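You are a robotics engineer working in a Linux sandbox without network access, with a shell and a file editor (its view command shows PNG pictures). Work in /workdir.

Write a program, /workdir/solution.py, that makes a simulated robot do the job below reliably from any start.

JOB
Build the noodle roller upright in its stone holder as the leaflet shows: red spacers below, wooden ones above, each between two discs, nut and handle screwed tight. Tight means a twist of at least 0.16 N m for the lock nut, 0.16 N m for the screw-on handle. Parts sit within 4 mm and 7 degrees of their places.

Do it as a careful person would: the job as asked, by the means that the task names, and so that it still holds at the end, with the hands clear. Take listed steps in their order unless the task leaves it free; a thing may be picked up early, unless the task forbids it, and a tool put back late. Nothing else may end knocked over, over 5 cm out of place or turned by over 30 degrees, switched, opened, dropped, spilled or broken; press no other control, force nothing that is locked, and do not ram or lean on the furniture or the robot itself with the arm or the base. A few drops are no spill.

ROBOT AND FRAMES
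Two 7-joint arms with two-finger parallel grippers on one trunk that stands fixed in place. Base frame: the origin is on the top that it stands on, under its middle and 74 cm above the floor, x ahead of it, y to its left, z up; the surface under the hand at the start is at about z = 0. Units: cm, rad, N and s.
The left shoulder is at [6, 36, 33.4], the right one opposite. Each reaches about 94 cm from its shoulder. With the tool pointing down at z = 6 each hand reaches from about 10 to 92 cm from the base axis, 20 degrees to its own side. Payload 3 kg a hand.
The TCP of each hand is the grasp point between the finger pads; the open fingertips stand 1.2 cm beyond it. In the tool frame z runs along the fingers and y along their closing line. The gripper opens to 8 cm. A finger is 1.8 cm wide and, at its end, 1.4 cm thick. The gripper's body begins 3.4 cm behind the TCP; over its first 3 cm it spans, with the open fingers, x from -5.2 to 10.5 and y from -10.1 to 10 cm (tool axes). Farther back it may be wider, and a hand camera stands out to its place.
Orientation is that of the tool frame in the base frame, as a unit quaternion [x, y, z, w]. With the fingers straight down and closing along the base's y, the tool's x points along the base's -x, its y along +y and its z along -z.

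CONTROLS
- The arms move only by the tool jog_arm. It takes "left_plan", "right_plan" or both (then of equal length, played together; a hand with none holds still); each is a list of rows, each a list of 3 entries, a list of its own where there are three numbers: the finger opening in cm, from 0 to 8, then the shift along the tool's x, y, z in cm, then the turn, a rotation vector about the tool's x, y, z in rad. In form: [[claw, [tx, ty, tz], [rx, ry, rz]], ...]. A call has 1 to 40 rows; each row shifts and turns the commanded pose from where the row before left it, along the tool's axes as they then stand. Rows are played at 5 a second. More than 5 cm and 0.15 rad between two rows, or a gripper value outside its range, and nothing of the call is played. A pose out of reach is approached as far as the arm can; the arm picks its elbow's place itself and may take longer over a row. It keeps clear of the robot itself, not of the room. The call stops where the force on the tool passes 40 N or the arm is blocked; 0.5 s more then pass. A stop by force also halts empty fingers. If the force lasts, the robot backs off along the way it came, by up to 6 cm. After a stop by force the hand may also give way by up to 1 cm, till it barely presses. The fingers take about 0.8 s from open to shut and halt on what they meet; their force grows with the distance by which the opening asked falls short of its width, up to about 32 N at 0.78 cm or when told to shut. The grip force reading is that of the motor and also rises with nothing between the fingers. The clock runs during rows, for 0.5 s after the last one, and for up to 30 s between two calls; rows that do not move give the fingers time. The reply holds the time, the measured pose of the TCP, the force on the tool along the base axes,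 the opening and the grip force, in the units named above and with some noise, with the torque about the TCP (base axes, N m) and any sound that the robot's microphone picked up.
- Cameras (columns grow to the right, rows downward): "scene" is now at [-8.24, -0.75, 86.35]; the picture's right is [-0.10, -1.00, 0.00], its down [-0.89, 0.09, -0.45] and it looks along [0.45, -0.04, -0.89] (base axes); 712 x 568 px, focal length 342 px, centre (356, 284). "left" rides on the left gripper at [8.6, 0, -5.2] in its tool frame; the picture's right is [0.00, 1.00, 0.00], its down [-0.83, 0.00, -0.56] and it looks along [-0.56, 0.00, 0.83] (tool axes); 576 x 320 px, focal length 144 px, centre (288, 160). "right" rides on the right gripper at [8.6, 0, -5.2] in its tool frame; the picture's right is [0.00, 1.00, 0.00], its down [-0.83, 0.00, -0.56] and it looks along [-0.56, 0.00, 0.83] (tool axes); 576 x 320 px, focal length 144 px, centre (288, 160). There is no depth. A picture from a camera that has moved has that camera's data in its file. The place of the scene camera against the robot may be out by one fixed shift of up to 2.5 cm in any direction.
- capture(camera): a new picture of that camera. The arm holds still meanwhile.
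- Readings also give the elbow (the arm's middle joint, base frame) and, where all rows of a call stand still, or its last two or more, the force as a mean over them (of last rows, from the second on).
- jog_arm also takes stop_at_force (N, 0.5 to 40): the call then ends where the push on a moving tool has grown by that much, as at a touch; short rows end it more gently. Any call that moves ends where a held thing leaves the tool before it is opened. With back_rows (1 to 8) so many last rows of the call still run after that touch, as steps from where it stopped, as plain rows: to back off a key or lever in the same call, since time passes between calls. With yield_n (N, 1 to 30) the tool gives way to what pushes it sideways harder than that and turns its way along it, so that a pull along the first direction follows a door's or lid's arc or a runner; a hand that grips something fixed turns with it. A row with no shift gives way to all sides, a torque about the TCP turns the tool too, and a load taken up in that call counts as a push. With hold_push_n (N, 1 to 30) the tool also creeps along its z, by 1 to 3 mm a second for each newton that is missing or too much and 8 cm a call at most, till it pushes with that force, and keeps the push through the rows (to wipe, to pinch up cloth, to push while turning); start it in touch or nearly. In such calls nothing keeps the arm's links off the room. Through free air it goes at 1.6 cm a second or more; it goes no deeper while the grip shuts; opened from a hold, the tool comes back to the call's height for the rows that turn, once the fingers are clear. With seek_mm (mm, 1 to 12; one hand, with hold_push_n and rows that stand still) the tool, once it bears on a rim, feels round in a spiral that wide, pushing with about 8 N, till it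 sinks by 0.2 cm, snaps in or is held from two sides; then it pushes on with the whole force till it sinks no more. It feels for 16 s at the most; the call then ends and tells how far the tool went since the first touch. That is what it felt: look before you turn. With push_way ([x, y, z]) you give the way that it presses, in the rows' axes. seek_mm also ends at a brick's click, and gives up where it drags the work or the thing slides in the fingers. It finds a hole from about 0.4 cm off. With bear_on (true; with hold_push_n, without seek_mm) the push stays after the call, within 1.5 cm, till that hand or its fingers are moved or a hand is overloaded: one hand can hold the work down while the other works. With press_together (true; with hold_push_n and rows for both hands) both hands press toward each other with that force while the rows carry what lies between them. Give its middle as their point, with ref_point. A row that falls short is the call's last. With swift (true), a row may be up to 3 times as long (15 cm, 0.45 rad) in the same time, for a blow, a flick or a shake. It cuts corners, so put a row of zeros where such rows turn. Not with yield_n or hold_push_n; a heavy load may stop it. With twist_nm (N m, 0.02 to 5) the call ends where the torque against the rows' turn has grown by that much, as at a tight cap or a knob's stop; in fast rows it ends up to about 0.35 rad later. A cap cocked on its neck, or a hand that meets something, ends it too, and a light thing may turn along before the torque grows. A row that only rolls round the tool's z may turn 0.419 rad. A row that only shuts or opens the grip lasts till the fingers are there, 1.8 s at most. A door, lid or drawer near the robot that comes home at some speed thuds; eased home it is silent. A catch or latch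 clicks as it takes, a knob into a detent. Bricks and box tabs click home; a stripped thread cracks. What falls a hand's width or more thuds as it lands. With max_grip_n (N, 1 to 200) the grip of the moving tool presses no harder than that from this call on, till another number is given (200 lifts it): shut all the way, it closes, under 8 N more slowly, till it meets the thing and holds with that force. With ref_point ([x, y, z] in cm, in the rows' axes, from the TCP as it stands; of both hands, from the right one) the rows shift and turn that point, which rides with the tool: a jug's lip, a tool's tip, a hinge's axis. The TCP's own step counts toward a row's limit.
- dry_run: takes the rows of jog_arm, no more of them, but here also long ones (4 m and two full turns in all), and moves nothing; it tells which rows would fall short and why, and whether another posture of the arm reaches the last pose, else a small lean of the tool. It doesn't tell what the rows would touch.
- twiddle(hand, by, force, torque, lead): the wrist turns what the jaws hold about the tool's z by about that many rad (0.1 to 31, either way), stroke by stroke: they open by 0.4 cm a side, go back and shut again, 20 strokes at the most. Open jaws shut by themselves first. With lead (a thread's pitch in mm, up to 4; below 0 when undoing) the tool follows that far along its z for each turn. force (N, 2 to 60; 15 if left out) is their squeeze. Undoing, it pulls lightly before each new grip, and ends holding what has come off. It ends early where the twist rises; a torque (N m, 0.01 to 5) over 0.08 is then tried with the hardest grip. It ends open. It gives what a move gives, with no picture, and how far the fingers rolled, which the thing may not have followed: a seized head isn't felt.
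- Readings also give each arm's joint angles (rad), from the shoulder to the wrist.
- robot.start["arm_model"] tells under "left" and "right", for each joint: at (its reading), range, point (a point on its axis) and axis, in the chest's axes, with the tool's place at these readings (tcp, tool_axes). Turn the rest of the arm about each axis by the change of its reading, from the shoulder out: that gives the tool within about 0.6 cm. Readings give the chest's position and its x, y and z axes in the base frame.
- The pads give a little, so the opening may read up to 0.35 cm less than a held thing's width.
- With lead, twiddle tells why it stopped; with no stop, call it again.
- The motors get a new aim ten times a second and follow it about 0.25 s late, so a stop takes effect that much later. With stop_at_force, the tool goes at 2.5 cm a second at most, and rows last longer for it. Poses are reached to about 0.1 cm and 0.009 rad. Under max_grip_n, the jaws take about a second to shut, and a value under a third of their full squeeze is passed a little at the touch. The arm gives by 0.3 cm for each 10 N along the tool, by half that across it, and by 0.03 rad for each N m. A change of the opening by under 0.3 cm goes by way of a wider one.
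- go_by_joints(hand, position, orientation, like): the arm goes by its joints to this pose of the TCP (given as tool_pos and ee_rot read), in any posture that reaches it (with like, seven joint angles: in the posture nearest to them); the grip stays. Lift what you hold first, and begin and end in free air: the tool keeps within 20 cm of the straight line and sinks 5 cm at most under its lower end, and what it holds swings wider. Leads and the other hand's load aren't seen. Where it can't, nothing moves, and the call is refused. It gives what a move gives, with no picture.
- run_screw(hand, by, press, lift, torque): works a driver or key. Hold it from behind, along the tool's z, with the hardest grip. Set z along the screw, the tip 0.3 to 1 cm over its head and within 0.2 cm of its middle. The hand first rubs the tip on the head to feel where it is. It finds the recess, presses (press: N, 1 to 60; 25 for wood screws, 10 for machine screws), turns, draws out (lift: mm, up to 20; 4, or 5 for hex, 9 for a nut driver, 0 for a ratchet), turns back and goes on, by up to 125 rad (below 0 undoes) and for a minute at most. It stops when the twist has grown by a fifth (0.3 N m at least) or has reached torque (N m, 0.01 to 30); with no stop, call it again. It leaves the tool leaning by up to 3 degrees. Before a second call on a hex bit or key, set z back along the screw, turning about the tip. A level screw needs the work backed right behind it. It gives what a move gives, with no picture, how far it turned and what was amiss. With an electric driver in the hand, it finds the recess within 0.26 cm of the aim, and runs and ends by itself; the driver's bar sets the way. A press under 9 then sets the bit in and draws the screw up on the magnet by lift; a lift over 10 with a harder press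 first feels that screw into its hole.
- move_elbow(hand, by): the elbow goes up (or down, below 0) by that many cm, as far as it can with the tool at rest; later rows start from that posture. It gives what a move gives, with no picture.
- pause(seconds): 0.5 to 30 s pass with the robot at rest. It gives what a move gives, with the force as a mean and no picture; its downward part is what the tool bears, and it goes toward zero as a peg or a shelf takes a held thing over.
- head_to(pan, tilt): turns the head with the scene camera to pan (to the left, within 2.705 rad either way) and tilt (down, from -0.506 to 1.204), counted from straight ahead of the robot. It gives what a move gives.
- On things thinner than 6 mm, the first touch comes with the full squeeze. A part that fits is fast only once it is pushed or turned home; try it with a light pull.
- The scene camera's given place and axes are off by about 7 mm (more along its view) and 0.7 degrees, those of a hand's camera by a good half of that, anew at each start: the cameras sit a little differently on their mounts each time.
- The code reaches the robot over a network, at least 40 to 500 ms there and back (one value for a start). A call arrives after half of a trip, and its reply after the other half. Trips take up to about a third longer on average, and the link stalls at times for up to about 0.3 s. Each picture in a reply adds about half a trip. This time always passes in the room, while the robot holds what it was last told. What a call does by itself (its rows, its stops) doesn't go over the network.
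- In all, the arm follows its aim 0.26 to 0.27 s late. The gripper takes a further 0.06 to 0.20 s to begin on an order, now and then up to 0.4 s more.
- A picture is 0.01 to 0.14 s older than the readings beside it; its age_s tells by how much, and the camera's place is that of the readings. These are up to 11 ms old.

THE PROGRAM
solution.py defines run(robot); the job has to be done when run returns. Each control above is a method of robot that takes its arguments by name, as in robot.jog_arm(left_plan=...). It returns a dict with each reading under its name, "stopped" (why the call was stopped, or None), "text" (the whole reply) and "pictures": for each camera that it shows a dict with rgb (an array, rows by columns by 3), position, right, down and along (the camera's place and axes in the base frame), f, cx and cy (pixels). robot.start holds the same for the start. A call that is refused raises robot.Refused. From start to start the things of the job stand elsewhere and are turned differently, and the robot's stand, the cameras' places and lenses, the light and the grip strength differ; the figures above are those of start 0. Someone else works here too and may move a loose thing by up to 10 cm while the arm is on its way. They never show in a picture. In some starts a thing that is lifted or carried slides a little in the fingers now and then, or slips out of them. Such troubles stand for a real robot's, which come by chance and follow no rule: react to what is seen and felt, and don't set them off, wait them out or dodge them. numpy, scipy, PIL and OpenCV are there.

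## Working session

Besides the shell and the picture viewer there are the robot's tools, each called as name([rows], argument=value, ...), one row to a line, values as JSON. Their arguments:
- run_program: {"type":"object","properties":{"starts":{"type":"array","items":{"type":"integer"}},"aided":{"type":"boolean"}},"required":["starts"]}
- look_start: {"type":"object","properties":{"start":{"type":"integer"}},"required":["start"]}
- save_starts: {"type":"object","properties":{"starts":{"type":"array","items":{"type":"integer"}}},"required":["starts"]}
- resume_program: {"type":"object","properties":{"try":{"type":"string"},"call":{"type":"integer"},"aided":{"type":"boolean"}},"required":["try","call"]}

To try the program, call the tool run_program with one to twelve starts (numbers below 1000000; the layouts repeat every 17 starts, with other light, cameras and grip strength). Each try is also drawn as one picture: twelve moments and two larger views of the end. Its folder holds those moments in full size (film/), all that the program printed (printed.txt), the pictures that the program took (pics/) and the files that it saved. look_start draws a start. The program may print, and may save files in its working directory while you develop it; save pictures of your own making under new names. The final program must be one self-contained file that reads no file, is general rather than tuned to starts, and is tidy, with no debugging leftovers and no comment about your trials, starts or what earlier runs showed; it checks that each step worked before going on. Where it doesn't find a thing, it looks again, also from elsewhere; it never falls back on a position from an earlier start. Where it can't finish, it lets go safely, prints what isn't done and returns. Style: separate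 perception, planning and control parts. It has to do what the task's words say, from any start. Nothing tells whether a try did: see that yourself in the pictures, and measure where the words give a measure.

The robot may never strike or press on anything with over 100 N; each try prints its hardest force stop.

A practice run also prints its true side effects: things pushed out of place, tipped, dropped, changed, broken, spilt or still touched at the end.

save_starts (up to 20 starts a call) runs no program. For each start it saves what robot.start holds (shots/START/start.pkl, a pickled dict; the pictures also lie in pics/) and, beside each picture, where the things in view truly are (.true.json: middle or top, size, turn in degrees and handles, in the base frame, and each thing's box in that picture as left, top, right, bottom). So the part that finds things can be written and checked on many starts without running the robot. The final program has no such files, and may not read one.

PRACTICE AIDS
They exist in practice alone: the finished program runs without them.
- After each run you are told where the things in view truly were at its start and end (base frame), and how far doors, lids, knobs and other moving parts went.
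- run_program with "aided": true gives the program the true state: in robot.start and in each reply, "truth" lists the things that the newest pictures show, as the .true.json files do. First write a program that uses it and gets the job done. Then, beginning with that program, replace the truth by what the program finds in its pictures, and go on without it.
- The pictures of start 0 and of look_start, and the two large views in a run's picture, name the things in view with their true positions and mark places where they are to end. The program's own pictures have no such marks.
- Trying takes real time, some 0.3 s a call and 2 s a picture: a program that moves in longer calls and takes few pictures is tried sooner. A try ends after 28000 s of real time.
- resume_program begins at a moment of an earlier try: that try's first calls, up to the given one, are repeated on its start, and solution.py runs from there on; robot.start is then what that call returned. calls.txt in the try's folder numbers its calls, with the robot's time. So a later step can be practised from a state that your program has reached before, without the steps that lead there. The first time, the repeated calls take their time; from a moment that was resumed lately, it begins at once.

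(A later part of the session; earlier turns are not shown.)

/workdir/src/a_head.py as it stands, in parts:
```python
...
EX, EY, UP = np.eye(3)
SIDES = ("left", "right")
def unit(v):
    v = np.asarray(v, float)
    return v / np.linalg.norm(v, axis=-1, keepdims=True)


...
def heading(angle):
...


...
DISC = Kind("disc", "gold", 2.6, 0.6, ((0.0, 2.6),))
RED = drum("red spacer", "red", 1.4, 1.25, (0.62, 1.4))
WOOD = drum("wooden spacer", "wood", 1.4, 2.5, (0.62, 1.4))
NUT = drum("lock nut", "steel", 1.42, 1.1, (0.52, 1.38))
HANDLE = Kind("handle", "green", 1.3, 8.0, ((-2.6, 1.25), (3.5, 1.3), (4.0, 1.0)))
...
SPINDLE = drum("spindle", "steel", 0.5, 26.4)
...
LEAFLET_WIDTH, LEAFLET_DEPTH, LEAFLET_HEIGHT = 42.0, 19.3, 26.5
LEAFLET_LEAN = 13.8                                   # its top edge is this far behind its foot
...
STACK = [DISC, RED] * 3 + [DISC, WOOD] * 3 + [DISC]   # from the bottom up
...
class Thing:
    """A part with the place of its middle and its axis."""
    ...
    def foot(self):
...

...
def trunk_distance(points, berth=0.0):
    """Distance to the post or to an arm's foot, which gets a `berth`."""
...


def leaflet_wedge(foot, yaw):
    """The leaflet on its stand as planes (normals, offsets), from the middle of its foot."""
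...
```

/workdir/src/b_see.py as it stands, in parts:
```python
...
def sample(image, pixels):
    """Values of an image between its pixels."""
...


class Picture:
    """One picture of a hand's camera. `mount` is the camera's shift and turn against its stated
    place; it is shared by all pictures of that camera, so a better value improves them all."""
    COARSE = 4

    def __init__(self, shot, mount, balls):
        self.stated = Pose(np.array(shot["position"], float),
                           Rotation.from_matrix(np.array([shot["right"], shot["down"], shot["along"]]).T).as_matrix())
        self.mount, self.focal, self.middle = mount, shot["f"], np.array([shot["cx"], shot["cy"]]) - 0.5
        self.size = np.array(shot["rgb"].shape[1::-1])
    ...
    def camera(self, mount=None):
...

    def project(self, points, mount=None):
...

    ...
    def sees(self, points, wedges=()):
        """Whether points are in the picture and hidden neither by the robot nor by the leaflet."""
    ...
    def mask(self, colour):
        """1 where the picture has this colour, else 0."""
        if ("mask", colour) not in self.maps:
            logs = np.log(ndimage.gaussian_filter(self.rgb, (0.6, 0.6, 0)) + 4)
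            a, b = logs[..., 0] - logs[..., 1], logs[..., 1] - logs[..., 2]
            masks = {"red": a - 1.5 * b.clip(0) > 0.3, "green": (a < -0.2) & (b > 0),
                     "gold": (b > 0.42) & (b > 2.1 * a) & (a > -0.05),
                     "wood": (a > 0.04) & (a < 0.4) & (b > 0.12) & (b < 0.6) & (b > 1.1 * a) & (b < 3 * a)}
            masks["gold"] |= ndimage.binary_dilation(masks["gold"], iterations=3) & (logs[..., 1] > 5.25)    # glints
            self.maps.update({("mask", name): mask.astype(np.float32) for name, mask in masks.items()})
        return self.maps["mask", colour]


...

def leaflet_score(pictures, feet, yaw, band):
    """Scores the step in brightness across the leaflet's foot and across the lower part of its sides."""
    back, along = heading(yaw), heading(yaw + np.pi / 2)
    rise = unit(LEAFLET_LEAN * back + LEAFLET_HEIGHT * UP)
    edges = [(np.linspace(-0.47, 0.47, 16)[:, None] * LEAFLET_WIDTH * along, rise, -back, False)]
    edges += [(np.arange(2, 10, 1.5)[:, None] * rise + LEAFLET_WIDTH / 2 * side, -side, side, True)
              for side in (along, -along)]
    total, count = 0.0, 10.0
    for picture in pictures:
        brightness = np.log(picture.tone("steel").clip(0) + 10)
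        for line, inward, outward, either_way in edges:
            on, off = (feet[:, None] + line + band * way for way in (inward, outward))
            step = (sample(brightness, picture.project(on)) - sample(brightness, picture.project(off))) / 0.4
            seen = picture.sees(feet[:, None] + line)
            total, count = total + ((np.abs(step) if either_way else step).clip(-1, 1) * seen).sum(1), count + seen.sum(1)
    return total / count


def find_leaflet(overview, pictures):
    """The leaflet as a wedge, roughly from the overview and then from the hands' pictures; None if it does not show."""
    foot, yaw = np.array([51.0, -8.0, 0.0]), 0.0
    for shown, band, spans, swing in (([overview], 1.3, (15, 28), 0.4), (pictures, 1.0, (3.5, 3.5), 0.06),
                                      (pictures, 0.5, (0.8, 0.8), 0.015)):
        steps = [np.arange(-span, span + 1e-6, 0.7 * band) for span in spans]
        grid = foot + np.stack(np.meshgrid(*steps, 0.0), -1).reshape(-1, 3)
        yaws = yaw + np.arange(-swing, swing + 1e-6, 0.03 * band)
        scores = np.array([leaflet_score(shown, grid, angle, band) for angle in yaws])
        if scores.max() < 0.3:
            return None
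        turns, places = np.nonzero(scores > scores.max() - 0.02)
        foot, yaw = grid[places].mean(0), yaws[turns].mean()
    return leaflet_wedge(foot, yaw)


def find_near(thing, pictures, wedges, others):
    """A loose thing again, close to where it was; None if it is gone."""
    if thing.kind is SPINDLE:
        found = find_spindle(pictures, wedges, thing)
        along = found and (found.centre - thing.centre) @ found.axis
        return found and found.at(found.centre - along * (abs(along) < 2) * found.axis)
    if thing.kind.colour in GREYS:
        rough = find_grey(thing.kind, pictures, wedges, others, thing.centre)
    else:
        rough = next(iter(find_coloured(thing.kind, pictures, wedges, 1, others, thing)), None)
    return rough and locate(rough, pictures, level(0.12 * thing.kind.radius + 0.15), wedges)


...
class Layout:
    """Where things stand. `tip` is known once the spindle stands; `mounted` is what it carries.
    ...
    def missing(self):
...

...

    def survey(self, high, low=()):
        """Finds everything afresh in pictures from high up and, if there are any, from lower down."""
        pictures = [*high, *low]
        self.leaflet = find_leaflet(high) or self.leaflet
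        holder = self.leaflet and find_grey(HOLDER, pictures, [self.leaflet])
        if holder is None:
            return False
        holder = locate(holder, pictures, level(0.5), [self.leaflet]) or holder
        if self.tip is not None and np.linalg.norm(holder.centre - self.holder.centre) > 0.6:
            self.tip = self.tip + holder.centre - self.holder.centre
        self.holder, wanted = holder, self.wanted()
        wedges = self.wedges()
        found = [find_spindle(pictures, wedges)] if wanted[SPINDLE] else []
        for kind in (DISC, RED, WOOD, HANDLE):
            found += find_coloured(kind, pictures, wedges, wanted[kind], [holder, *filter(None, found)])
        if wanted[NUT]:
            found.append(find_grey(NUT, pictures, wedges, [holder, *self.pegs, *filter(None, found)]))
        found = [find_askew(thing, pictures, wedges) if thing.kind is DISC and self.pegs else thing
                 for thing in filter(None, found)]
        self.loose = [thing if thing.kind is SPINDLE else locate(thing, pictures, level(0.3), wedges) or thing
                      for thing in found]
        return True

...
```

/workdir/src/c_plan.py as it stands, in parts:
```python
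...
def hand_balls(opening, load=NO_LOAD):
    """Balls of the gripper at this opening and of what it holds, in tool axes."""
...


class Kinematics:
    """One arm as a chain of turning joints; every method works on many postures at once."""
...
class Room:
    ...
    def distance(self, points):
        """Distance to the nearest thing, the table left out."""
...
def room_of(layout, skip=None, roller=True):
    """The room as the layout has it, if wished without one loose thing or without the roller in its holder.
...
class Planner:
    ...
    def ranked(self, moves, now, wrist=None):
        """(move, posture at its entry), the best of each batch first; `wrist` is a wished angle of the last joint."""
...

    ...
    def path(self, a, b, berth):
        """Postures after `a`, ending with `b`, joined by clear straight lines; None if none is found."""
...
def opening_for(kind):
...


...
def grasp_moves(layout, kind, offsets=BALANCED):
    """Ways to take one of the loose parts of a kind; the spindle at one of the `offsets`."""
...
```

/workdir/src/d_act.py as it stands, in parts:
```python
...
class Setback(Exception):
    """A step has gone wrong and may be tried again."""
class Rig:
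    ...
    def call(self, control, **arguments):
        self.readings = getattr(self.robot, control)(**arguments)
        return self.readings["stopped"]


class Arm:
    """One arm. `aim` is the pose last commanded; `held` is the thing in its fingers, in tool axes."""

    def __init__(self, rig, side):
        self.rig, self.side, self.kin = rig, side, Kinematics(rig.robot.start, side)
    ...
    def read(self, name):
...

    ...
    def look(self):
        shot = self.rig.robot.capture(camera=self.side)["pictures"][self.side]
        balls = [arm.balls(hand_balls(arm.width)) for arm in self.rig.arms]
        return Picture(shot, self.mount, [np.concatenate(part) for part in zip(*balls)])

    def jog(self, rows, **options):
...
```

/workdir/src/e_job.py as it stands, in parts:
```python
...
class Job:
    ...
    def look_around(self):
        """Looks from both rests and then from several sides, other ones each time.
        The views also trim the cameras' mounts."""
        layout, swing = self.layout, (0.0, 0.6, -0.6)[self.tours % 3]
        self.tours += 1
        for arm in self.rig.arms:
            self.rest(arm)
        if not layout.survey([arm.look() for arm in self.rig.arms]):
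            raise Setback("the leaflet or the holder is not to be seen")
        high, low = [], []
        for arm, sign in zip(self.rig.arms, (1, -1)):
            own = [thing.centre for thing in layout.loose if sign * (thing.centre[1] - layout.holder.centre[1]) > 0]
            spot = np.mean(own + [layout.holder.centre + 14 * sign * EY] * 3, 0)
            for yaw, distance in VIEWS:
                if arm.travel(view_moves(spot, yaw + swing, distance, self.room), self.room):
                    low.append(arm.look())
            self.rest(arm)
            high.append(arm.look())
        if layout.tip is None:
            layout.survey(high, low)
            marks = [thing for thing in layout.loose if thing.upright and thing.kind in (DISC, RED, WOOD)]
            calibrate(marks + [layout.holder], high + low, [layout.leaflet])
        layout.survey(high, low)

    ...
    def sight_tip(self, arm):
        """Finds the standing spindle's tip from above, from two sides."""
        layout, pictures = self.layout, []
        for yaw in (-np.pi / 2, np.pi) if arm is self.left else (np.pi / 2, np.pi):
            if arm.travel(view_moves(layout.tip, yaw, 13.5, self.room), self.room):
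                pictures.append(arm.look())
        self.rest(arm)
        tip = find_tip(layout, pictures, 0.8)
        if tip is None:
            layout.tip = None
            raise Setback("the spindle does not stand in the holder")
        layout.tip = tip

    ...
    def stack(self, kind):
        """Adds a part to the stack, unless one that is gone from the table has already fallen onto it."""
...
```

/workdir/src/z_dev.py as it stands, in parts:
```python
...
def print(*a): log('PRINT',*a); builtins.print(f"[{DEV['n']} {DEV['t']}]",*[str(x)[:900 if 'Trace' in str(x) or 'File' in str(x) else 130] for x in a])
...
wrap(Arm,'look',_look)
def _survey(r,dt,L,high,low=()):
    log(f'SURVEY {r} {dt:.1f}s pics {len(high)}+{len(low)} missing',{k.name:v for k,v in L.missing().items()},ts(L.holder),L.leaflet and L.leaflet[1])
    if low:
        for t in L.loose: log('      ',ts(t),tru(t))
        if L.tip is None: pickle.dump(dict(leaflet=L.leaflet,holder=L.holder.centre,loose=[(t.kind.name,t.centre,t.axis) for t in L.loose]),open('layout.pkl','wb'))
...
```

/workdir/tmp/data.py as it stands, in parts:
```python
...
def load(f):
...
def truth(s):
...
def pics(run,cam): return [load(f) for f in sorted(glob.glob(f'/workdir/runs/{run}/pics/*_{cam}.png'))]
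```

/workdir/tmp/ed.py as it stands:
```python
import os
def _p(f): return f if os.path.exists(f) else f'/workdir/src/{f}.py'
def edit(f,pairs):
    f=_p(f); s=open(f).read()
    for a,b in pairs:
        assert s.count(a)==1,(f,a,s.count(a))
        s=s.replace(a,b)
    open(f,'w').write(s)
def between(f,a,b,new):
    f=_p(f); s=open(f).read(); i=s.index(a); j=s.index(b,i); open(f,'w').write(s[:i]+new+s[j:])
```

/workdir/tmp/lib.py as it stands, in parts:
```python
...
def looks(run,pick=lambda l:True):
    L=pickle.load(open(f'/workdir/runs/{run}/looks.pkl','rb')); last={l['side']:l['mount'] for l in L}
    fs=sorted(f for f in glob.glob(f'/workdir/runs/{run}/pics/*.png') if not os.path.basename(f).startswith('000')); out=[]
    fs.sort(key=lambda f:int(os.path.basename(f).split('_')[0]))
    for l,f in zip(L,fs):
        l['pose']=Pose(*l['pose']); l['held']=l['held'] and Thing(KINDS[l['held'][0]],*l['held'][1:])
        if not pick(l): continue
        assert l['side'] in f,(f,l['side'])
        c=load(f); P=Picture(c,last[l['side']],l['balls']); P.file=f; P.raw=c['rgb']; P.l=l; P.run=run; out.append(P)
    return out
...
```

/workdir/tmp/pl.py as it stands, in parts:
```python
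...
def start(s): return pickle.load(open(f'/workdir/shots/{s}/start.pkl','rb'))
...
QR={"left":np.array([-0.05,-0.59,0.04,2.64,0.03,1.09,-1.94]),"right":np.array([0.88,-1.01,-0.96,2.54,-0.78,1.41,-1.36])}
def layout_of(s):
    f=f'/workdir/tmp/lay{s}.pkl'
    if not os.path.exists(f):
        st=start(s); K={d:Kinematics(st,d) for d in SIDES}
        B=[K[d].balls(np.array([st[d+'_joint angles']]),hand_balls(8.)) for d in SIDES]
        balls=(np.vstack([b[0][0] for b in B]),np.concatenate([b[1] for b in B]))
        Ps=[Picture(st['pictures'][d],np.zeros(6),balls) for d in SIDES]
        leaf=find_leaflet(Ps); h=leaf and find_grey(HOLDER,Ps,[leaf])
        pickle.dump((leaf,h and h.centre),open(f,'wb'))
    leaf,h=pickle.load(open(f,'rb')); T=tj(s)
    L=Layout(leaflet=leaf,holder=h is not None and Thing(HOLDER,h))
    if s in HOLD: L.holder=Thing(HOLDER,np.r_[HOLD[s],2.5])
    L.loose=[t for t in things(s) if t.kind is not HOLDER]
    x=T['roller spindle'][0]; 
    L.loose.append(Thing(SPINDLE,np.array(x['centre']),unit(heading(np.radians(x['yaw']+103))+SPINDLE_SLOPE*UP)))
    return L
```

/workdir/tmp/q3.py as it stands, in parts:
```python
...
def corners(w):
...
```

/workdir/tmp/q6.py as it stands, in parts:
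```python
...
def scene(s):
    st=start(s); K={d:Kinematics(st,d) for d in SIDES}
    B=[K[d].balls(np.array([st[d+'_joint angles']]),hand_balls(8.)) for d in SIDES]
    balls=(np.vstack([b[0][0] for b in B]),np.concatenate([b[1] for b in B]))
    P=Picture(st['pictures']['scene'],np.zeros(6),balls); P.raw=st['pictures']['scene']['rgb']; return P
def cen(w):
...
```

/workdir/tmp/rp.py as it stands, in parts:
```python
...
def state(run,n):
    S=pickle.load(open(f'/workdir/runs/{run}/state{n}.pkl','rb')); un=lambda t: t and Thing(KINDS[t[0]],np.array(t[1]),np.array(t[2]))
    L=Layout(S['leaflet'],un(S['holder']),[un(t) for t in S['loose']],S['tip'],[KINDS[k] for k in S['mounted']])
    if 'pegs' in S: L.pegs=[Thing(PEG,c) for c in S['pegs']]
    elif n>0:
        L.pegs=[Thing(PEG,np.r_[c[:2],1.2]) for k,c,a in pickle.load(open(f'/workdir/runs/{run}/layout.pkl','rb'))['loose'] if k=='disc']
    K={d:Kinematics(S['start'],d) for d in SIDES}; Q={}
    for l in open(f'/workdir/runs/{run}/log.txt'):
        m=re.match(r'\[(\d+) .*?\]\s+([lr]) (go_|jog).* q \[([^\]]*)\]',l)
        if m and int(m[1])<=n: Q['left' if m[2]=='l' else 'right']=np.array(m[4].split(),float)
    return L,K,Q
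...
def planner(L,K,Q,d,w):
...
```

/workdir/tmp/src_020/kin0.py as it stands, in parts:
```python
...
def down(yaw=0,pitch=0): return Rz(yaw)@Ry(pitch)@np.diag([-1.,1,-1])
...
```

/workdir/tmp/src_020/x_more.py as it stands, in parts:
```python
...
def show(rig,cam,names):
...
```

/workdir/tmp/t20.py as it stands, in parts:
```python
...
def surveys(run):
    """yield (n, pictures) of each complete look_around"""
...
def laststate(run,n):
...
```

View /workdir/tmp/a.png

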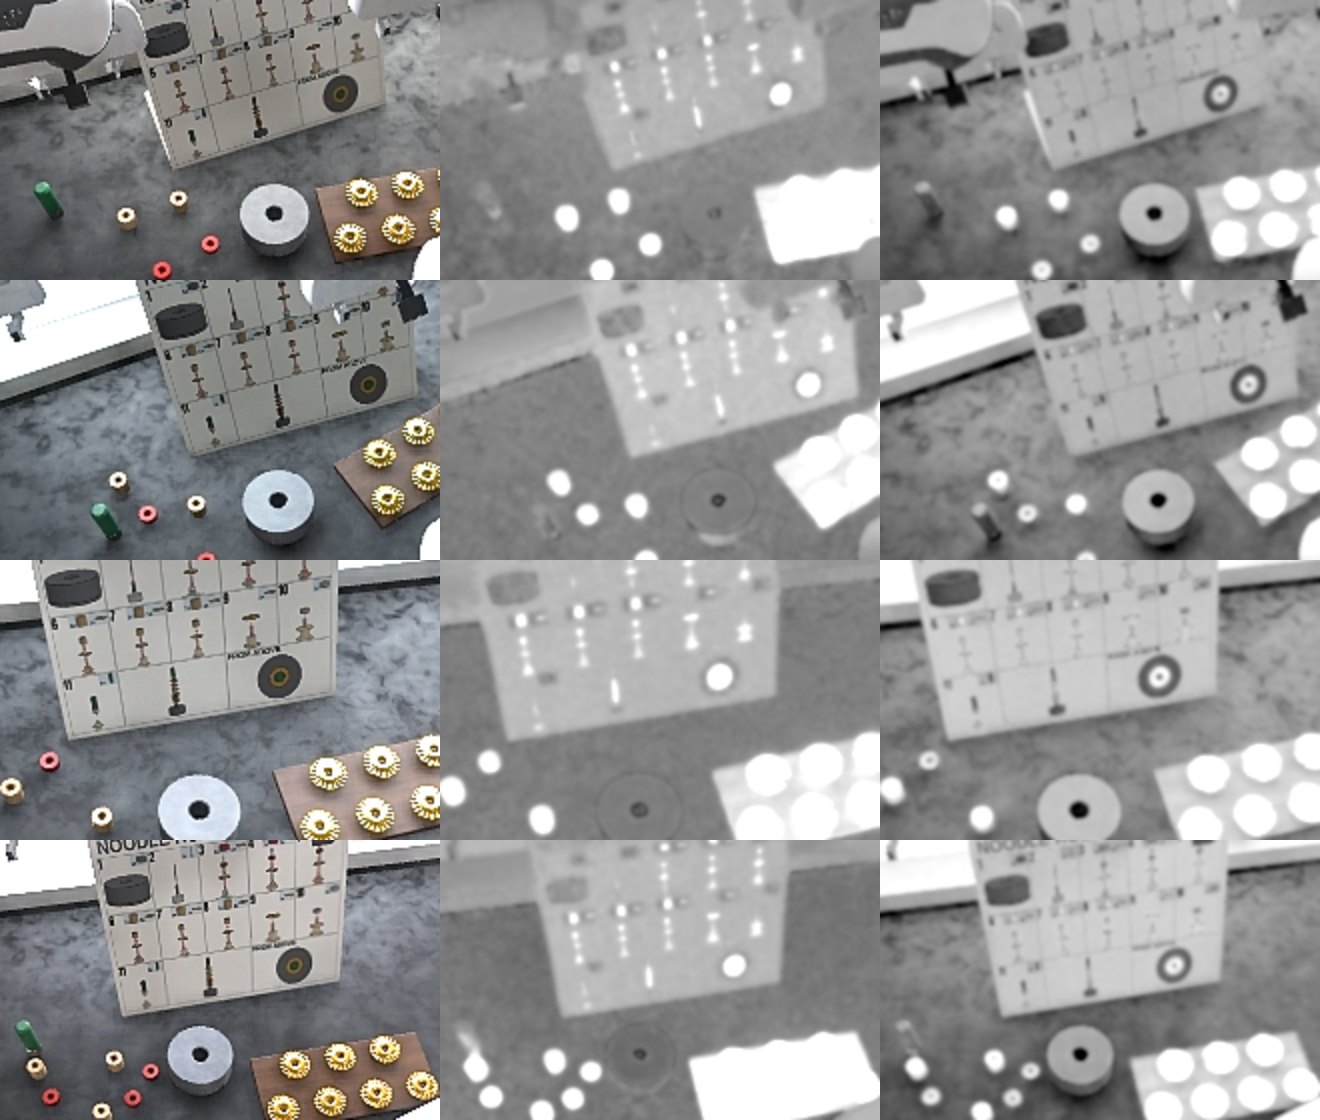

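```bash
cd /workdir/tmp && python3 - <<'E'
exec(open('/workdir/tmp/ed.py').read())
edit('b_see',[('''                     "wood": (a > 0.04) & (a < 0.4) & (b > 0.12) & (b < 0.6) & (b > 1.1 * a) & (b < 3 * a)}''',
'''                     "wood": (a > 0.04) & (a < 0.4) & (b > 0.12) & (b < 0.6) & (b > 1.1 * a) & (b < 3 * a),
                     "paper": (a + 2 * b > 0.1) & (a + 2 * b < 0.42)}''')])
between('b_see','def leaflet_score(','def find_leaflet(','''def leaflet_score(pictures, feet, yaw, band):
    """Scores how well the paper's warm white ends along the leaflet's foot and the lower part of its sides."""
    back, along = heading(yaw), heading(yaw + np.pi / 2)
    rise = unit(LEAFLET_LEAN * back + LEAFLET_HEIGHT * UP)
    edges = [(np.linspace(-0.47, 0.47, 16)[:, None] * LEAFLET_WIDTH * along, rise, -back)]
    edges += [(np.arange(2, 14, 1.5)[:, None] * rise + LEAFLET_WIDTH / 2 * side, -side, side) for side in (along, -along)]
    total, count = 0.0, 10.0
    for picture in pictures:
        for line, *ways in edges:
            on, off = (sample(picture.mask("paper"), picture.project(feet[:, None] + line + band * way)) for way in ways)
            seen = picture.sees(feet[:, None] + line)
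            total, count = total + ((on - off) * seen).sum(1), count + seen.sum(1)
    return total / count


''')
E
python3 q6.py; cat > q7.py <<'E'
from q6 import *
grid=np.mgrid[36:66:.9,-36:20:.9,0:1].reshape(3,-1).T; yaws=np.arange(-.4,.41,.04)
for s in range(17):
    S=scene(s); sc=np.array([leaflet_score([S],grid,y,1.3) for y in yaws]).max(0); k=sc.argmax()
    print(s,f'{grid[k][:2].round(0)} {sc[k]:.2f}/{sc[np.linalg.norm(grid-grid[k],axis=1)>4].max():.2f}',end=' | ')
for run in ['020_start10','020_start13','020_start2','020_start8']:
    s=int(run.split('start')[1]); g=surveys(run)[0]; w=pickle.load(open(f'leaf{s}.pkl','rb')); C=corners(w); foot=C[:2].mean(0); yaw=np.radians(cen(w)[2])
    print('\n',run,[(P.l['n'],round(leaflet_score([P],foot[None],yaw,.7)[0],2)) for P in looks(run,lambda l:l['n']<=g[-1])])
E
python3 q7.py
```

```text
018_start0 [ 59.03 -11.27   8.34] [ 61.29 -11.25   9.48] [ 61.46 -11.87   9.63] [0.3 0.3 0.4]
017_start7 [ 57.58 -13.38  10.08] [ 58.36 -15.19   9.37] [ 58.38 -15.82   9.05] [0.3 0.3 0.4]
020_start1 [60.44  6.43  8.89] [58.98  5.17  9.04] [59.33  4.33  8.89] [0.3 0.3 0.4]
020_start2 [ 62.62 -25.87   1.32] [ 63.58 -26.65   2.52] [ 63.58 -26.1    1.95] [0.3 0.3 0.4]
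020_start3 [ 60.77 -16.79   1.82] [ 59.48 -17.46   2.68] [ 59.6  -16.44   1.82] [0.3 0.3 0.4]
020_start4 [ 57.68 -12.63  -5.04] [ 60.5  -10.14  -5.19] [ 60.16 -11.17  -5.04] [0.3 0.3 0.4]
020_start5 [ 57.26 -13.11  -1.94] [ 56.21 -13.39  -2.23] [ 56.21 -13.29  -2.66] [0.3 0.3 0.4]
020_start6 [ 63.5  -17.8    0.06] [ 63.52 -18.25   0.72] [ 63.87 -17.6   -0.29] [0.3 0.3 0.4]
020_start8 [60.03  0.58 -7.19] None [63.18  0.53 -7.48] [0.3 0.3 0.4]
020_start9 [56.03 -2.77 -0.09] [56.17 -5.67 -0.4 ] [56.17 -5.43 -0.69] [0.3 0.3 0.4]
020_start10 [ 55.33 -20.52   3.71] [ 58.07 -19.03   4.36] [ 58.03 -18.73   4.51] [0.3 0.3 0.4]
020_start11 [ 55.95 -12.51   3.35] [ 57.65 -13.65   2.78] [ 57.65 -12.43   2.78] [0.3 0.3 0.4]
020_start13 [ 58.05 -29.9   -6.4 ] [ 60.12 -32.39  -7.69] [ 59.97 -31.3   -6.4 ] [0.3 0.3 0.4]
020_start14 [61.78 -1.61 -2.98] [61.3  -1.42 -1.38] [61.07 -0.29 -1.95] [0.3 0.3 0.4]
0 [ 50. -13.] 0.76/0.49 | 1 [50.  4.] 0.76/0.46 | 2 [ 53. -26.] 0.76/0.43 | 3 [ 50. -17.] 0.76/0.45 | 4 [ 48. -12.] 0.76/0.47 | 5 [ 48. -13.] 0.76/0.40 | 6 [ 54. -18.] 0.76/0.45 | 7 [ 48. -14.] 0.71/0.42 | 8 [50.  1.] 0.76/0.44 | 9 [47. -3.] 0.76/0.41 | 10 [ 45. -22.] 0.76/0.52 | 11 [ 46. -13.] 0.76/0.47 | 12 [ 53. -13.] 0.76/0.48 | 13 [ 48. -29.] 0.76/0.48 | 14 [51. -2.] 0.76/0.45 | 15 [50. -3.] 0.76/0.41 | 16 [49.  6.] 0.76/0.48 | 
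 020_start10 [(7, np.float64(0.35)), (8, np.float64(0.49)), (12, np.float64(0.47)), (14, np.float64(0.38)), (16, np.float64(0.54)), (18, np.float64(0.44)), (22, np.float64(0.37)), (24, np.float64(0.71)), (26, np.float64(0.64)), (28, np.float64(0.74)), (30, np.float64(0.71)), (32, np.float64(0.5))]

 020_start13 [(6, np.float64(0.28)), (7, np.float64(0.67)), (10, np.float64(0.54)), (12, np.float64(0.42)), (14, np.float64(0.53)), (16, np.float64(0.44)), (20, np.float64(0.36)), (22, np.float64(0.71)), (24, np.float64(0.55)), (26, np.float64(0.71)), (28, np.float64(0.61)), (30, np.float64(0.65))]

 020_start2 [(6, np.float64(0.17)), (7, np.float64(0.5)), (10, np.float64(0.57)), (12, np.float64(0.38)), (14, np.float64(0.49)), (16, np.float64(0.41)), (18, np.float64(0.12)), (20, np.float64(0.64)), (22, np.float64(0.63)), (24, np.float64(0.54)), (26, np.float64(0.6)), (28, np.float64(0.55))]

 020_start8 [(6, np.float64(0.38)), (7, np.float64(0.14)), (10, np.float64(0.66)), (12, np.float64(0.63)), (14, np.float64(0.69)), (17, np.float64(0.57)), (21, np.float64(0.35)), (23, np.float64(0.42)), (25, np.float64(0.5)), (27, np.float64(0.57)), (29, np.float64(0.49)), (31, np.float64(0.12))]
```

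```bash
cd /workdir/tmp && python3 - <<'E'
exec(open('/workdir/tmp/ed.py').read())
between('b_see','def find_leaflet(','def find_near(','''def fit_leaflet(pictures, foot, yaw, band, spans):
    """The best foot and yaw within `spans` (along x, along y, of the turn) of the given ones, and their score."""
    xs, ys, turns = (np.arange(-span, span + 1e-6, step * band) for span, step in zip(spans, (0.7, 0.7, 0.03)))
    feet, yaws = foot + np.stack(np.meshgrid(xs, ys, 0.0), -1).reshape(-1, 3), yaw + turns
    scores = np.array([leaflet_score(pictures, feet, angle, band) for angle in yaws])
    good_yaws, good_feet = np.nonzero(scores > scores.max() - 0.02)
    return feet[good_feet].mean(0), yaws[good_yaws].mean(), scores.max()


def find_leaflet(overview, pictures):
    """The leaflet as a wedge, roughly from the overview and then from the hands' pictures; None if it does not show."""
    foot, yaw, score = fit_leaflet([overview], np.array([51.0, -8.0, 0.0]), 0.0, 1.3, (15, 32, 0.4))
    for band, spans in ((1.0, (4.9, 4.9, 0.06)), (0.5, (0.7, 0.7, 0.015))):
        foot, yaw, _ = fit_leaflet(pictures, foot, yaw, band, spans)
    return leaflet_wedge(foot, yaw) if score > 0.45 else None


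''')
edit('b_see',[('''    def survey(self, high, low=()):
        """Finds everything afresh in pictures from high up and, if there are any, from lower down."""
        pictures = [*high, *low]
        self.leaflet = find_leaflet(high) or self.leaflet
''','''    def survey(self, overview, pictures):
        """Finds everything afresh in the hands' pictures; tells whether the leaflet and the holder show."""
        self.leaflet = find_leaflet(overview, pictures) or self.leaflet
'''),('''    """One picture of a hand's camera. `mount` is''','''    """One picture of a camera. `mount` is''')])
edit('d_act',[('''        return self.readings["stopped"]
''','''        return self.readings["stopped"]

    def look(self, camera, mount):
        shot = self.robot.capture(camera=camera)["pictures"][camera]
        balls = [arm.balls(hand_balls(arm.width)) for arm in self.arms]
        return Picture(shot, mount, [np.concatenate(part) for part in zip(*balls)])
'''),('''        shot = self.rig.robot.capture(camera=self.side)["pictures"][self.side]
        balls = [arm.balls(hand_balls(arm.width)) for arm in self.rig.arms]
        return Picture(shot, self.mount, [np.concatenate(part) for part in zip(*balls)])
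''','''        return self.rig.look(self.side, self.mount)
''')])
edit('e_job',[('''        if not layout.survey([arm.look() for arm in self.rig.arms]):
            raise Setback("the leaflet or the holder is not to be seen")
        high, low = [], []
''','''        overview, pictures = self.rig.look("scene", np.zeros(6)), []
        if not layout.survey(overview, [arm.look() for arm in self.rig.arms]):
            raise Setback("the leaflet or the holder is not to be seen")
'''),("low.append(arm.look())","pictures.append(arm.look())"),("high.append(arm.look())","pictures.append(arm.look())"),
('''            layout.survey(high, low)
            marks''','''            layout.survey(overview, pictures)
            marks'''),("high + low, [layout.leaflet])\n        layout.survey(high, low)","pictures, [layout.leaflet])\n        layout.survey(overview, pictures)")])
edit('z_dev',[('''def _survey(r,dt,L,high,low=()):
''','''def _survey(r,dt,L,overview,pics):
    high,low=pics[:2],pics[2:]
''')])
edit('/workdir/tmp/lib.py',[("if not os.path.basename(f).startswith('000'))","if not os.path.basename(f).startswith('000') and 'scene' not in os.path.basename(f))")])
E
sed -i 's/^    P=\[p for p in Ps if.*$//' q6.py; python3 q6.py
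```

```text
018_start0 [ 59.12 -11.45   8.82] [ 61.21 -10.94   9.11] [ 61.49 -11.8    9.54] [0.3 0.3 0.4]
017_start7 [ 57.55 -13.44  10.4 ] [ 58.38 -15.47  10.12] [ 58.4  -15.79   9.26] [0.3 0.3 0.5]
020_start1 [60.57  6.2   9.35] [59.03  5.25  9.22] [59.59  4.31  9.05] [0.4 0.4 0.5]
020_start2 [ 62.76 -25.91   1.4 ] [ 63.8  -26.78   2.2 ] [ 63.45 -25.97   2.2 ] [0.4 0.4 0.5]
020_start3 [ 60.87 -16.88   1.68] [ 59.35 -17.7    2.68] [ 59.35 -16.45   2.11] [0.4 0.4 0.5]
020_start4 [ 57.67 -12.81  -5.04] [ 60.47 -10.15  -5.19] [ 60.34 -11.29  -4.64] [0.4 0.4 0.5]
020_start5 [ 57.32 -13.14  -2.15] [ 56.27 -13.14  -2.15] [ 56.15 -13.43  -2.44] [0.4 0.4 0.5]
020_start6 [ 63.51 -17.8   -0.57] [ 63.62 -17.94   1.  ] [ 63.88 -17.59  -0.36] [0.4 0.4 0.5]
020_start8 [60.13  0.61 -6.85] [64.43  5.   -6.99] [63.02  0.47 -7.56] [0.4 0.4 0.5]
020_start9 [55.88 -2.69 -0.03] [56.16 -5.66 -0.74] [56.11 -5.42 -0.6 ] [0.4 0.4 0.5]
020_start10 [ 55.43 -20.5    3.58] [ 58.01 -18.12   4.67] [ 58.04 -18.67   4.44] [0.4 0.4 0.5]
020_start11 [ 56.01 -12.46   3.29] [ 57.58 -13.62   2.63] [ 57.76 -12.39   3.  ] [0.4 0.4 0.5]
020_start13 [ 58.09 -29.85  -6.5 ] [ 60.22 -32.49  -7.56] [ 60.07 -31.19  -6.42] [0.4 0.4 0.5]
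020_start14 [61.77 -1.69 -3.06] [61.32 -1.02 -1.62] [61.12 -0.25 -1.77] [0.4 0.4 0.5]
```

```bash
cd /workdir/tmp && sed -i 's/fit_leaflet(pictures, foot, yaw, band, spans)$/fit_leaflet([overview, *pictures], foot, yaw, band, spans)/' ../src/b_see.py && grep -n "fit_leaflet" ../src/b_see.py && python3 q6.py
```

```text
429:def fit_leaflet(pictures, foot, yaw, band, spans):
440:    foot, yaw, score = fit_leaflet([overview], np.array([51.0, -8.0, 0.0]), 0.0, 1.3, (15, 32, 0.4))
442:        foot, yaw, _ = fit_leaflet([overview, *pictures], foot, yaw, band, spans)
018_start0 [ 59.12 -11.45   8.82] [ 61.32 -11.36   9.4 ] [ 61.44 -11.76   9.11] [0.3 0.3 0.5]
017_start7 [ 57.55 -13.44  10.4 ] [ 58.07 -13.49   8.69] [ 58.4  -15.79   9.26] [0.3 0.3 0.5]
020_start1 [60.57  6.2   9.35] [59.03  5.43  9.22] [59.38  4.38  9.22] [0.3 0.3 0.5]
020_start2 [ 62.75 -25.89   1.63] [ 63.45 -25.92   2.49] [ 63.45 -25.9    1.91] [0.3 0.3 0.5]
020_start3 [ 60.87 -16.88   1.68] [ 59.35 -16.76   2.39] [ 59.35 -16.45   2.11] [0.4 0.4 0.5]
020_start4 [ 57.67 -12.9   -5.04] [ 60.13 -13.02  -4.18] [ 60.27 -11.25  -4.98] [0.3 0.4 0.5]
020_start5 [ 57.32 -13.14  -2.15] [ 56.27 -13.06  -2.01] [ 56.27 -13.31  -2.44] [0.3 0.4 0.5]
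020_start6 [ 63.51 -17.8   -0.57] [ 63.62 -17.74   0.14] [ 63.8  -17.64  -0.29] [0.3 0.3 0.5]
020_start8 [60.13  0.61 -6.85] [62.33  0.53 -6.85] [63.02  0.47 -7.56] [0.3 0.3 0.5]
020_start9 [55.88 -2.69 -0.03] [56.11 -2.82 -0.74] [56.11 -5.42 -0.6 ] [0.3 0.3 0.5]
020_start10 [ 55.43 -20.5    3.58] [ 58.05 -20.85   3.58] [ 58.04 -18.67   4.44] [0.3 0.3 0.5]
020_start11 [ 55.95 -12.39   3.  ] [ 57.77 -12.89   2.14] [ 57.76 -12.57   3.  ] [0.3 0.4 0.5]
020_start13 [ 58.09 -29.85  -6.5 ] [ 60.41 -30.63  -7.28] [ 60.12 -30.93  -6.99] [0.4 0.4 0.5]
020_start14 [61.77 -1.69 -3.06] [61.47 -1.65 -2.02] [61.12 -0.25 -1.77] [0.3 0.3 0.5]
```

```bash
cd /workdir/tmp && python3 - <<'E'
from q6 import *
for s in (12,15,16):
    S=scene(s); st=start(s)
    K={d:Kinematics(st,d) for d in SIDES}
    B=[K[d].balls(np.array([st[d+'_joint angles']]),hand_balls(8.)) for d in SIDES]
    balls=(np.vstack([b[0][0] for b in B]),np.concatenate([b[1] for b in B]))
    w=find_leaflet(S,[Picture(st['pictures'][d],np.zeros(6),balls) for d in SIDES]); print(s,cen(w)); pickle.dump(w,open(f'leaf{s}.pkl','wb'))
exec(open('ed.py').read())
edit('/workdir/tmp/pl.py',[("leaf,h=pickle.load(open(f,'rb'));","_,h=pickle.load(open(f,'rb')); leaf=pickle.load(open(f'/workdir/tmp/leaf{s}.pkl','rb'));")])
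edit('/workdir/tmp/rp.py',[("    if 'pegs' in S:","    if int(run[:3])<23: L.leaflet=pickle.load(open(f\"/workdir/tmp/leaf{int(run.split('start')[1])%17}.pkl\",'rb'))\n    if 'pegs' in S:")])
E
python3 rp.py; python3 p17.py; grep -h "SURVEY" ../runs/0{17,18,20}_start*/log.txt /dev/null | wc -l; for r in 018_start0 017_start7 020_start{1,2,3,4,5,6,8,9,10,11,13,14}; do echo -n "$r "; grep SURVEY ../runs/$r/log.txt | sed -n 3p | grep -o "holder \[[^]]*\]"; done
```

```text
12 [ 64.79 -12.04   5.3 ]
15 [58.51 -2.08 -0.59]
16 [60.98  6.48 -1.72]
020_start6 468
lock nut [array([ 7.1 , 27.56,  0.55])] tip [36.45 -8.51 27.4 ] leaflet [-48.1   72.5    3.68  38.32  26.5 ] moves 0 []
   left ranked 0 paths [] 0.0
   right ranked 0 paths [] 0.0
020_start10 391
wooden spacer [array([46.7,  6.8,  1.4])] tip [36.6  -8.43 27.4 ] leaflet [-41.49  65.14  -2.1   44.1   26.5 ] moves 5 [np.float64(0.6), np.float64(2.0), np.float64(2.2), np.float64(2.8), np.float64(4.2)]
   left ranked 8 paths [1 1 1 1 1 1 1 1] 1.9
       0.6 lean 0.0 rise 14 [ 1.78 10.09] [-0.81  1.29  1.55  2.28 -1.37  1.38 -3.26]
       2.0 lean 0.0 rise 7 [ 1.78 10.18] [-0.75  1.28  1.38  2.27 -1.46  1.24 -3.24]
       2.2 lean 0.16 rise 7 [3.18 9.86] [-0.76  1.03  1.25  2.33 -1.31  0.83 -3.32]
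   right ranked 4 paths [1 1 1 1] 0.5
       0.6 lean 0.0 rise 14 [1.78 8.72] [ 0.24  0.44  0.59  2.06 -0.35  0.75 -0.52]
       2.2 lean 0.16 rise 7 [3.18 9.16] [ 0.34  0.62  0.52  1.94 -0.55  0.85 -0.37]
       2.0 lean 0.0 rise 7 [1.78 8.76] [ 0.39  0.55  0.42  2.05 -0.38  0.61 -0.5 ]
020_start11 582
wooden spacer [array([ 44.01, -12.93,   1.25])] tip [ 31.62 -13.59  27.4 ] leaflet [-42.02  65.73   5.43  36.57  26.5 ] moves 14 [np.float64(4.3), np.float64(4.3), np.float64(4.4), np.float64(4.8), np.float64(4.9), np.float64(5.2), np.float64(5.2), np.float64(5.4)]
   left ranked 4 paths [1 1 1 1] 0.6
       4.3 lean 0.0 rise 7 [1.42 8.25] [ 0.11  0.83  0.86  1.89 -0.86  0.84  0.91]
       4.8 lean 0.16 rise 7 [0.81 9.41] [ 0.25  0.72  0.67  1.91 -0.41  0.71  1.64]
       5.2 lean 0.16 rise 14 [2.15 8.41] [ 0.18  0.7   0.83  1.79 -0.5   1.06  0.69]
   right ranked 8 paths [1 1 1 1 1 1 1 1] 1.2
       4.3 lean -0.16 rise 14 [2.   8.48] [ 2.02 -1.15 -1.58  2.56 -1.44  1.09  0.64]
       4.9 lean 0.31 rise 14 [1.75 7.58] [ 2.   -0.49 -1.69  2.66 -1.21  0.35 -2.56]
       4.3 lean 0.0 rise 7 [0.83 8.52] [-0.97  1.25  1.39  2.45 -1.49  1.21  1.96]
020_start5 508
disc [array([ 19.59, -37.67,   2.2 ])] tip [36.46 -8.49 27.4 ] leaflet [-41.81  65.5   10.09  31.91  26.5 ] moves 6 [np.float64(4.1), np.float64(5.5), np.float64(5.6), np.float64(6.1), np.float64(7.0), np.float64(7.5)]
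   left ranked 4 paths [1 1 1 1] 0.3
       4.1 lean -0.46 rise 14 [8.33 2.7 ] [ 0.85  1.07  0.76  1.08 -0.19  1.27 -1.75]
       6.1 lean -0.46 rise 14 [7.42 2.7 ] [ 0.89  0.92  0.59  1.29  0.03  1.04 -1.62]
       5.5 lean -0.46 rise 7 [2.62 2.17] [ 0.8   1.25  0.89  1.07 -0.4   1.21 -1.71]
   right ranked 0 paths [] 0.0
0 [20.4 18. ] l off 0.0 c0.9 l-0.16 r7 g[6.1 6.7] [ 0.67  0.24  0.51  2.68  2.58 -0.43 -0.22]
1 [22.9 20.6] l off -1.5 c0.5 l-0.16 r7 g[6.1 7.6] [ 0.28  0.25  0.67  2.71  2.57 -0.44  0.02]
2 [14.7  0.4] NONE
     pull 22 0.6 [0. 6. 0.] l off -3.6 c3.5 l0.31 r14 g[9.8 8. ] [ 0.71  0.01  0.27  2.62 -2.46 -0.37 -1.44]
     then l off 0.0 c0.9 l0.16 r7 g[6.1 5.3] [ 1.36  0.21 -0.32  2.62 -2.44 -0.27 -1.43]
3 [18.1  7. ] l off 1.0 c1.6 l-0.31 r7 g[6.2 5.5] [-0.53  1.28  1.44  2.63 -1.26  1.41 -2.13]
4 [14.6  6. ] NONE
     pull 130 0.5 [ 5.2 -3.   0. ] l off 9.0 c1.6 l0.00 r7 g[6.4 4.8] [-0.28  0.82  1.32  2.6  -1.3   0.82 -2.14]
     then l off -1.5 c0.5 l-0.16 r7 g[6.1 5.1] [-0.52  1.14  1.43  2.67 -1.34  1.22 -2.21]
5 [17.1 11.2] l off 0.0 c0.9 l0.16 r7 g[6.1 6.5] [ 0.99  0.17 -0.15  2.7  -2.46 -0.28 -1.9 ]
6 [24.  19.5] l off 1.0 c1.1 l0.16 r7 g[6.1 9.1] [ 0.37  0.11  0.07  2.78 -2.48 -0.22 -1.71]
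7 [12.4  4.1] l off 0.0 c5.6 l0.31 r14 g[9.1 5.4] [ 1.02 -0.05  0.1   2.66 -2.54 -0.31 -1.11]
     pull 90 0.8 [3.  5.2 0. ] l off -3.6 c1.9 l0.00 r7 g[5.7 4.6] [ 2.03  0.34 -0.85  2.57 -2.48 -0.43 -1.09]
     then l off 0.0 c0.9 l0.16 r7 g[6.1 7.2] [ 1.22  0.15 -0.26  2.71 -2.45 -0.22 -1.38]
8 [26.3 22.4] l off 1.0 c2.2 l0.16 r7 g[6.1 7.8] [ 0.32  0.13 -0.04  2.77 -2.46 -0.25 -1.96]
9 [16.9 19.9] l off 1.0 c3.1 l-0.16 r7 g[6.2 5.8] [ 0.59  0.22  0.69  2.75  2.6  -0.42  0.06]
     pull 270 0.8 [ 1.5 -2.6  0. ] l off 9.0 c1.7 l0.16 r7 g[6.5 7.4] [ 1.03  0.12 -0.12  2.75 -2.45 -0.21 -1.49]
     then l off -1.5 c0.5 l-0.16 r7 g[6.1 6.5] [ 0.51  0.24  0.7   2.72  2.56 -0.44  0.03]
10 [14.7  8.7] l off 0.0 c0.9 l0.16 r7 g[6.1 6.6] [ 1.28  0.15 -0.27  2.69 -2.46 -0.22 -1.32]
11 [13.1 11.2] l off 1.0 c4.6 l0.31 r7 g[6.2 2.4] [-0.25  0.29  1.09  2.82 -2.5  -0.07 -1.8 ]
     pull 86 0.7 [3. 0. 0.] l off 0.0 c2.4 l0.31 r7 g[6.1 1.7] [-0.34  0.29  1.12  2.85 -2.47 -0.06 -1.88]
     then l off 0.0 c0.9 l0.16 r7 g[6.1 6.4] [ 0.95  0.15 -0.07  2.73 -2.47 -0.25 -1.73]
12 [23.4 15.9] l off 0.0 c0.9 l0.16 r7 g[6.1 9.3] [ 0.59  0.14 -0.04  2.73 -2.48 -0.24 -1.68]
13 [16.2  6.6] l off 1.0 c5.0 l-0.31 r14 g[7.1 8.1] [ 1.33 -0.17 -0.11  2.75 -0.    0.89 -3.08]
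     pull 250 0.7 [ 2.6 -1.5  0. ] l off 9.0 c1.5 l0.00 r7 g[6.4 5.4] [-0.25  0.67  1.27  2.61 -1.19  0.69 -2.28]
     then l off 1.0 c0.6 l0.00 r7 g[6.1 4.2] [-0.62  1.28  1.43  2.75 -1.59  1.25 -2.19]
14 [16.   6.9] l off -2.6 c4.9 l-0.16 r14 g[12.5  1.9] [-0.74  1.3   1.74  2.86 -1.22  1.47 -2.35]
     pull 246 0.9 [3. 0. 0.] l off 9.0 c2.1 l0.00 r14 g[13.2  8.3] [-0.45  1.28  1.63  2.61 -1.37  1.35 -2.31]
     then l off -1.5 c0.5 l-0.16 r7 g[6.1 3.2] [-0.67  1.28  1.46  2.79 -1.45  1.38 -2.38]
15 [15.5  9.6] l off 0.0 c1.0 l0.16 r7 g[6.1 5. ] [ 1.08  0.18 -0.15  2.67 -2.48 -0.29 -1.82]
16 [17.9 17.7] l off 1.0 c3.1 l-0.16 r7 g[6.2 5.5] [ 0.78  0.22  0.55  2.71  2.55 -0.42 -0.21]
     pull 174 0.7 [ 0. -3.  0.] l off 6.5 c1.5 l0.16 r7 g[6.4 4.8] [ 0.92  0.13 -0.03  2.76 -2.46 -0.25 -1.87]
     then l off 1.0 c1.1 l0.16 r7 g[6.1 7.1] [ 0.74  0.14  0.01  2.76 -2.5  -0.26 -1.96]
209
018_start0 holder [36.53 -8.48  2.5 ]
017_start7 holder [ 36.52 -18.53   2.5 ]
020_start1 holder [36.42 -3.5   2.5 ]
020_start2 holder [ 36.51 -18.46   2.5 ]
020_start3 holder [36.42 -8.44  2.5 ]
020_start4 holder [36.5  -8.41  2.5 ]
020_start5 holder [36.4  -8.45  2.5 ]
020_start6 holder [36.43 -8.5   2.5 ]
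020_start8 holder [36.55 -8.54  2.5 ]
020_start9 holder [31.43 -8.57  2.5 ]
020_start10 holder [36.6  -8.48  2.5 ]
020_start11 holder [ 31.52 -13.52   2.5 ]
020_start13 holder [ 36.54 -18.5    2.5 ]
020_start14 holder [36.51 -8.4   2.5 ]
```

```bash
cd /workdir/tmp && cat > q9.py <<'E'
from rp import *
L,K,Q=state('020_start5',508); Q=QR; base=[]
L.mounted=STACK[:int(sys.argv[1])]
def feas(L,kind):
    mv=grasp_moves(L,kind)
    if not mv: return '#'
    mv=sorted(mv,key=lambda m:m.cost)[:60]
    for d in SIDES if L.loose[0].centre[1]>-12 else SIDES[::-1]:
        P=planner(L,K,Q,d,opening_for(kind))
        for m,q in P.ranked(mv,Q[d]): return '.' if m.cost<2 else d[0]
    return 'X'
for kind,z,axis in {'a':[(RED,.625,UP)],'b':[(DISC,.3,UP)],'c':[(WOOD,1.4,EX)],'d':[(WOOD,1.4,EY)]}[sys.argv[2]]:
    print(kind.name,axis)
    for x in np.arange(54,7,-2.):
        row=''
        for y in np.arange(32,-47,-2.):
            t=Thing(kind,np.array([x,y,z]),axis.copy()); L.loose=[t]
            R=room_of(L,t); R.drums=R.drums[:1]
            if min(R.distance(t.centre[None])[0],trunk_distance(t.centre[None])[0])<kind.radius: row+=' '; continue
            if kind is DISC and min(np.linalg.norm(p.centre-t.centre) for p in L.pegs)<5: t.centre[2]=2.2 if min(np.linalg.norm(p.centre-t.centre) for p in L.pegs)<3.6 else 1.5
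            row+=feas(L,kind)
        print(f'{x:3.0f}',row,flush=True)
E
(OMP_NUM_THREADS=1 python3 q9.py 10 a > m1.txt &  OMP_NUM_THREADS=1 python3 q9.py 10 b > m2.txt; wait); paste m1.txt m2.txt
```

```text
red spacer [0. 0. 1.]	disc [0. 0. 1.]
 54 ..........l#                      #Xr...	 54 ..........l                        Xr...
 52 ..........l#                      #rr...	 52 ..........l                        rr...
 50 ..........ll                      #r....	 50 ..........l                        r....
 48 ..........ll                      rr....	 48 ..........l                        r....
 46 .............lll                  r.....	 46 ...........                        .....
 44 ...............lll#######r.r..rrr.......	 44 ...............lll#                .....
 42 .................##    #rr..............	 42 .................#      rr..............
 40 ................lX      X...............	 40 ................l       X...............
 38 ................l       r...............	 38 ................l        ...............
 36 ................l       r...............	 36 ................l        ...............
 34 ................l       r...............	 34 ................l        ...............
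 32 .................l     rr...............	 32 .................       r...............
 30 .................ll   rrr...............	 30 .................l     rr...............
 28 ..................llllr.................	 28 ..................llllr.................
 26 ...............................r...r....	 26 ..........................r....r...r....
 24 ........................................	 24 ........................................
 22 ll..........................rrrrrrrrrrr.	 22 lll.........................r.rrrrrrrrr.
 20 llll........................rrrr##llrrrr	 20 llll........................rr.rr#lrlXrr
 18 #rrlll....................rrrrl#######Xr	 18 #rrlll.....................rrrl#######Xr
 16 ###rlll...................rrrl#########X	 16 ###rlll...................rrr##########X
 14 ####rll...................rrl####   ####	 14   ##rll...................rrl##       ##
 12   ###rll......llll.......rrl###       ##	 12    ##rll......llll.......rrl##         #
 10    ###ll....llllllll.....rr###         #	 10     ##ll....llllllll.....rr##           
  8     ##rl....ll#####l.....rl##           	  8     ##rl....ll     l.....rl##           
```

```bash
cd /workdir/tmp && cat > q10.py <<'E'
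from q6 import *
NM={DISC:'fluted disc',RED:'short spacer',WOOD:'long spacer',NUT:'lock nut',HANDLE:'screw-on handle',SPINDLE:'roller spindle'}
def check(L,Ps):
    T={}
    for P in Ps:
        for x in P.l['truth']:
            T.setdefault(x['name'],{})[tuple(np.round(x['centre'],0))]=x
    out=[]; worst=0
    for t in L.loose:
        c=list(T.get(NM[t.kind],{}).values())
        if not c: out.append(f'{t.kind.name}@{t.centre} NO TRUTH'); continue
        x=min(c,key=lambda x:np.linalg.norm(x['centre']-t.centre)); e=t.centre-x['centre']; tilt=np.degrees(np.arccos(min(abs(t.axis[2]),1)))
        if np.linalg.norm(e)>.6 or (t.kind is not SPINDLE and abs(tilt-min(x['tilt'],180-x['tilt']))>10): out.append(f"{t.kind.name}@{t.centre} tilt {tilt:.0f} true {x['centre']} {x['tilt']}")
        else: worst=max(worst,np.linalg.norm(e[:2]))
    return f'worst {worst:.2f}',out,{k.name:v for k,v in L.missing().items()}
if __name__=='__main__':
  for run in sys.argv[1:]:
    s=int(run.split('start')[1]); S=scene(s)
    for n,g in enumerate(surveys(run)[:6]):
        Ps=looks(run,lambda l:l['n'] in g)
        L=Layout() if n==0 else laststate(run,g[0])
        t=time.time(); L.survey(S,Ps); print(run,g[0],round(time.time()-t,1),len(L.loose),*check(L,Ps),flush=True)
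E
export OMP_NUM_THREADS=1; (python3 q10.py 020_start{1,2,3,4,5,6} > m1.txt 2>&1 & python3 q10.py 020_start{8,9,10,11,13,14} > m2.txt 2>&1; wait); cat m1.txt m2.txt
```

```text
020_start1 11 8.9 16 worst 0.27 [] {}
020_start2 10 8.6 16 worst 0.13 [] {}
020_start2 135 8.4 14 worst 0.13 [] {}
020_start3 10 8.1 16 worst 0.24 [] {}
020_start4 12 8.1 16 worst 0.34 [] {}
020_start4 57 8.1 16 worst 0.31 [] {}
020_start4 518 6.7 1 worst 0.16 [] {'lock nut': 1}
020_start4 546 6.6 1 worst 0.14 [] {'lock nut': 1}
020_start4 577 8.3 1 worst 0.16 [] {'lock nut': 1}
020_start4 611 8.6 1 worst 0.12 [] {'lock nut': 1}
020_start5 12 11.3 16 worst 0.24 [] {}
020_start5 52 10.9 16 worst 0.23 [] {}
020_start5 311 9.0 9 worst 0.20 [] {}
020_start5 530 7.7 3 worst 0.14 [] {}
020_start5 581 7.8 3 worst 0.18 [] {}
020_start5 630 8.0 3 worst 0.16 [] {}
020_start6 11 10.1 16 worst 0.35 [] {}
020_start6 117 10.0 13 worst 0.12 [] {'lock nut': 1}
020_start6 478 8.2 2 worst 0.10 [] {}
020_start8 10 9.1 16 worst 0.14 [] {}
020_start8 231 7.7 10 worst 0.14 [] {}
020_start8 277 7.5 10 worst 0.11 [] {}
020_start9 12 8.0 16 worst 0.23 [] {}
020_start9 511 6.7 2 worst 0.19 [] {}
020_start9 695 6.5 1 worst 0.05 [] {'lock nut': 1}
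020_start9 852 6.5 2 worst 0.04 ['lock nut@[62.5  17.1   0.55] tilt 0 true [31.1, -8.7, 25.1] 180'] {}
020_start9 1010 6.5 1 worst 0.05 [] {'lock nut': 1}
020_start10 12 8.4 16 worst 0.29 [] {}
020_start10 398 8.9 4 worst 0.23 [] {}
020_start10 432 8.8 4 worst 0.24 [] {}
020_start10 463 8.7 4 worst 0.22 [] {}
020_start11 11 10.5 16 worst 0.16 [] {}
020_start11 193 9.4 12 worst 0.15 [] {}
020_start11 323 9.2 9 worst 0.15 [] {}
020_start11 493 8.8 5 worst 0.16 [] {}
020_start11 533 9.0 5 worst 0.26 [] {}
020_start11 589 8.7 4 worst 0.26 [] {}
020_start13 10 10.2 16 worst 0.18 [] {}
020_start13 298 9.6 9 worst 0.15 [] {}
020_start13 326 9.8 9 worst 0.12 [] {}
020_start14 11 9.8 16 worst 0.16 [] {}
```

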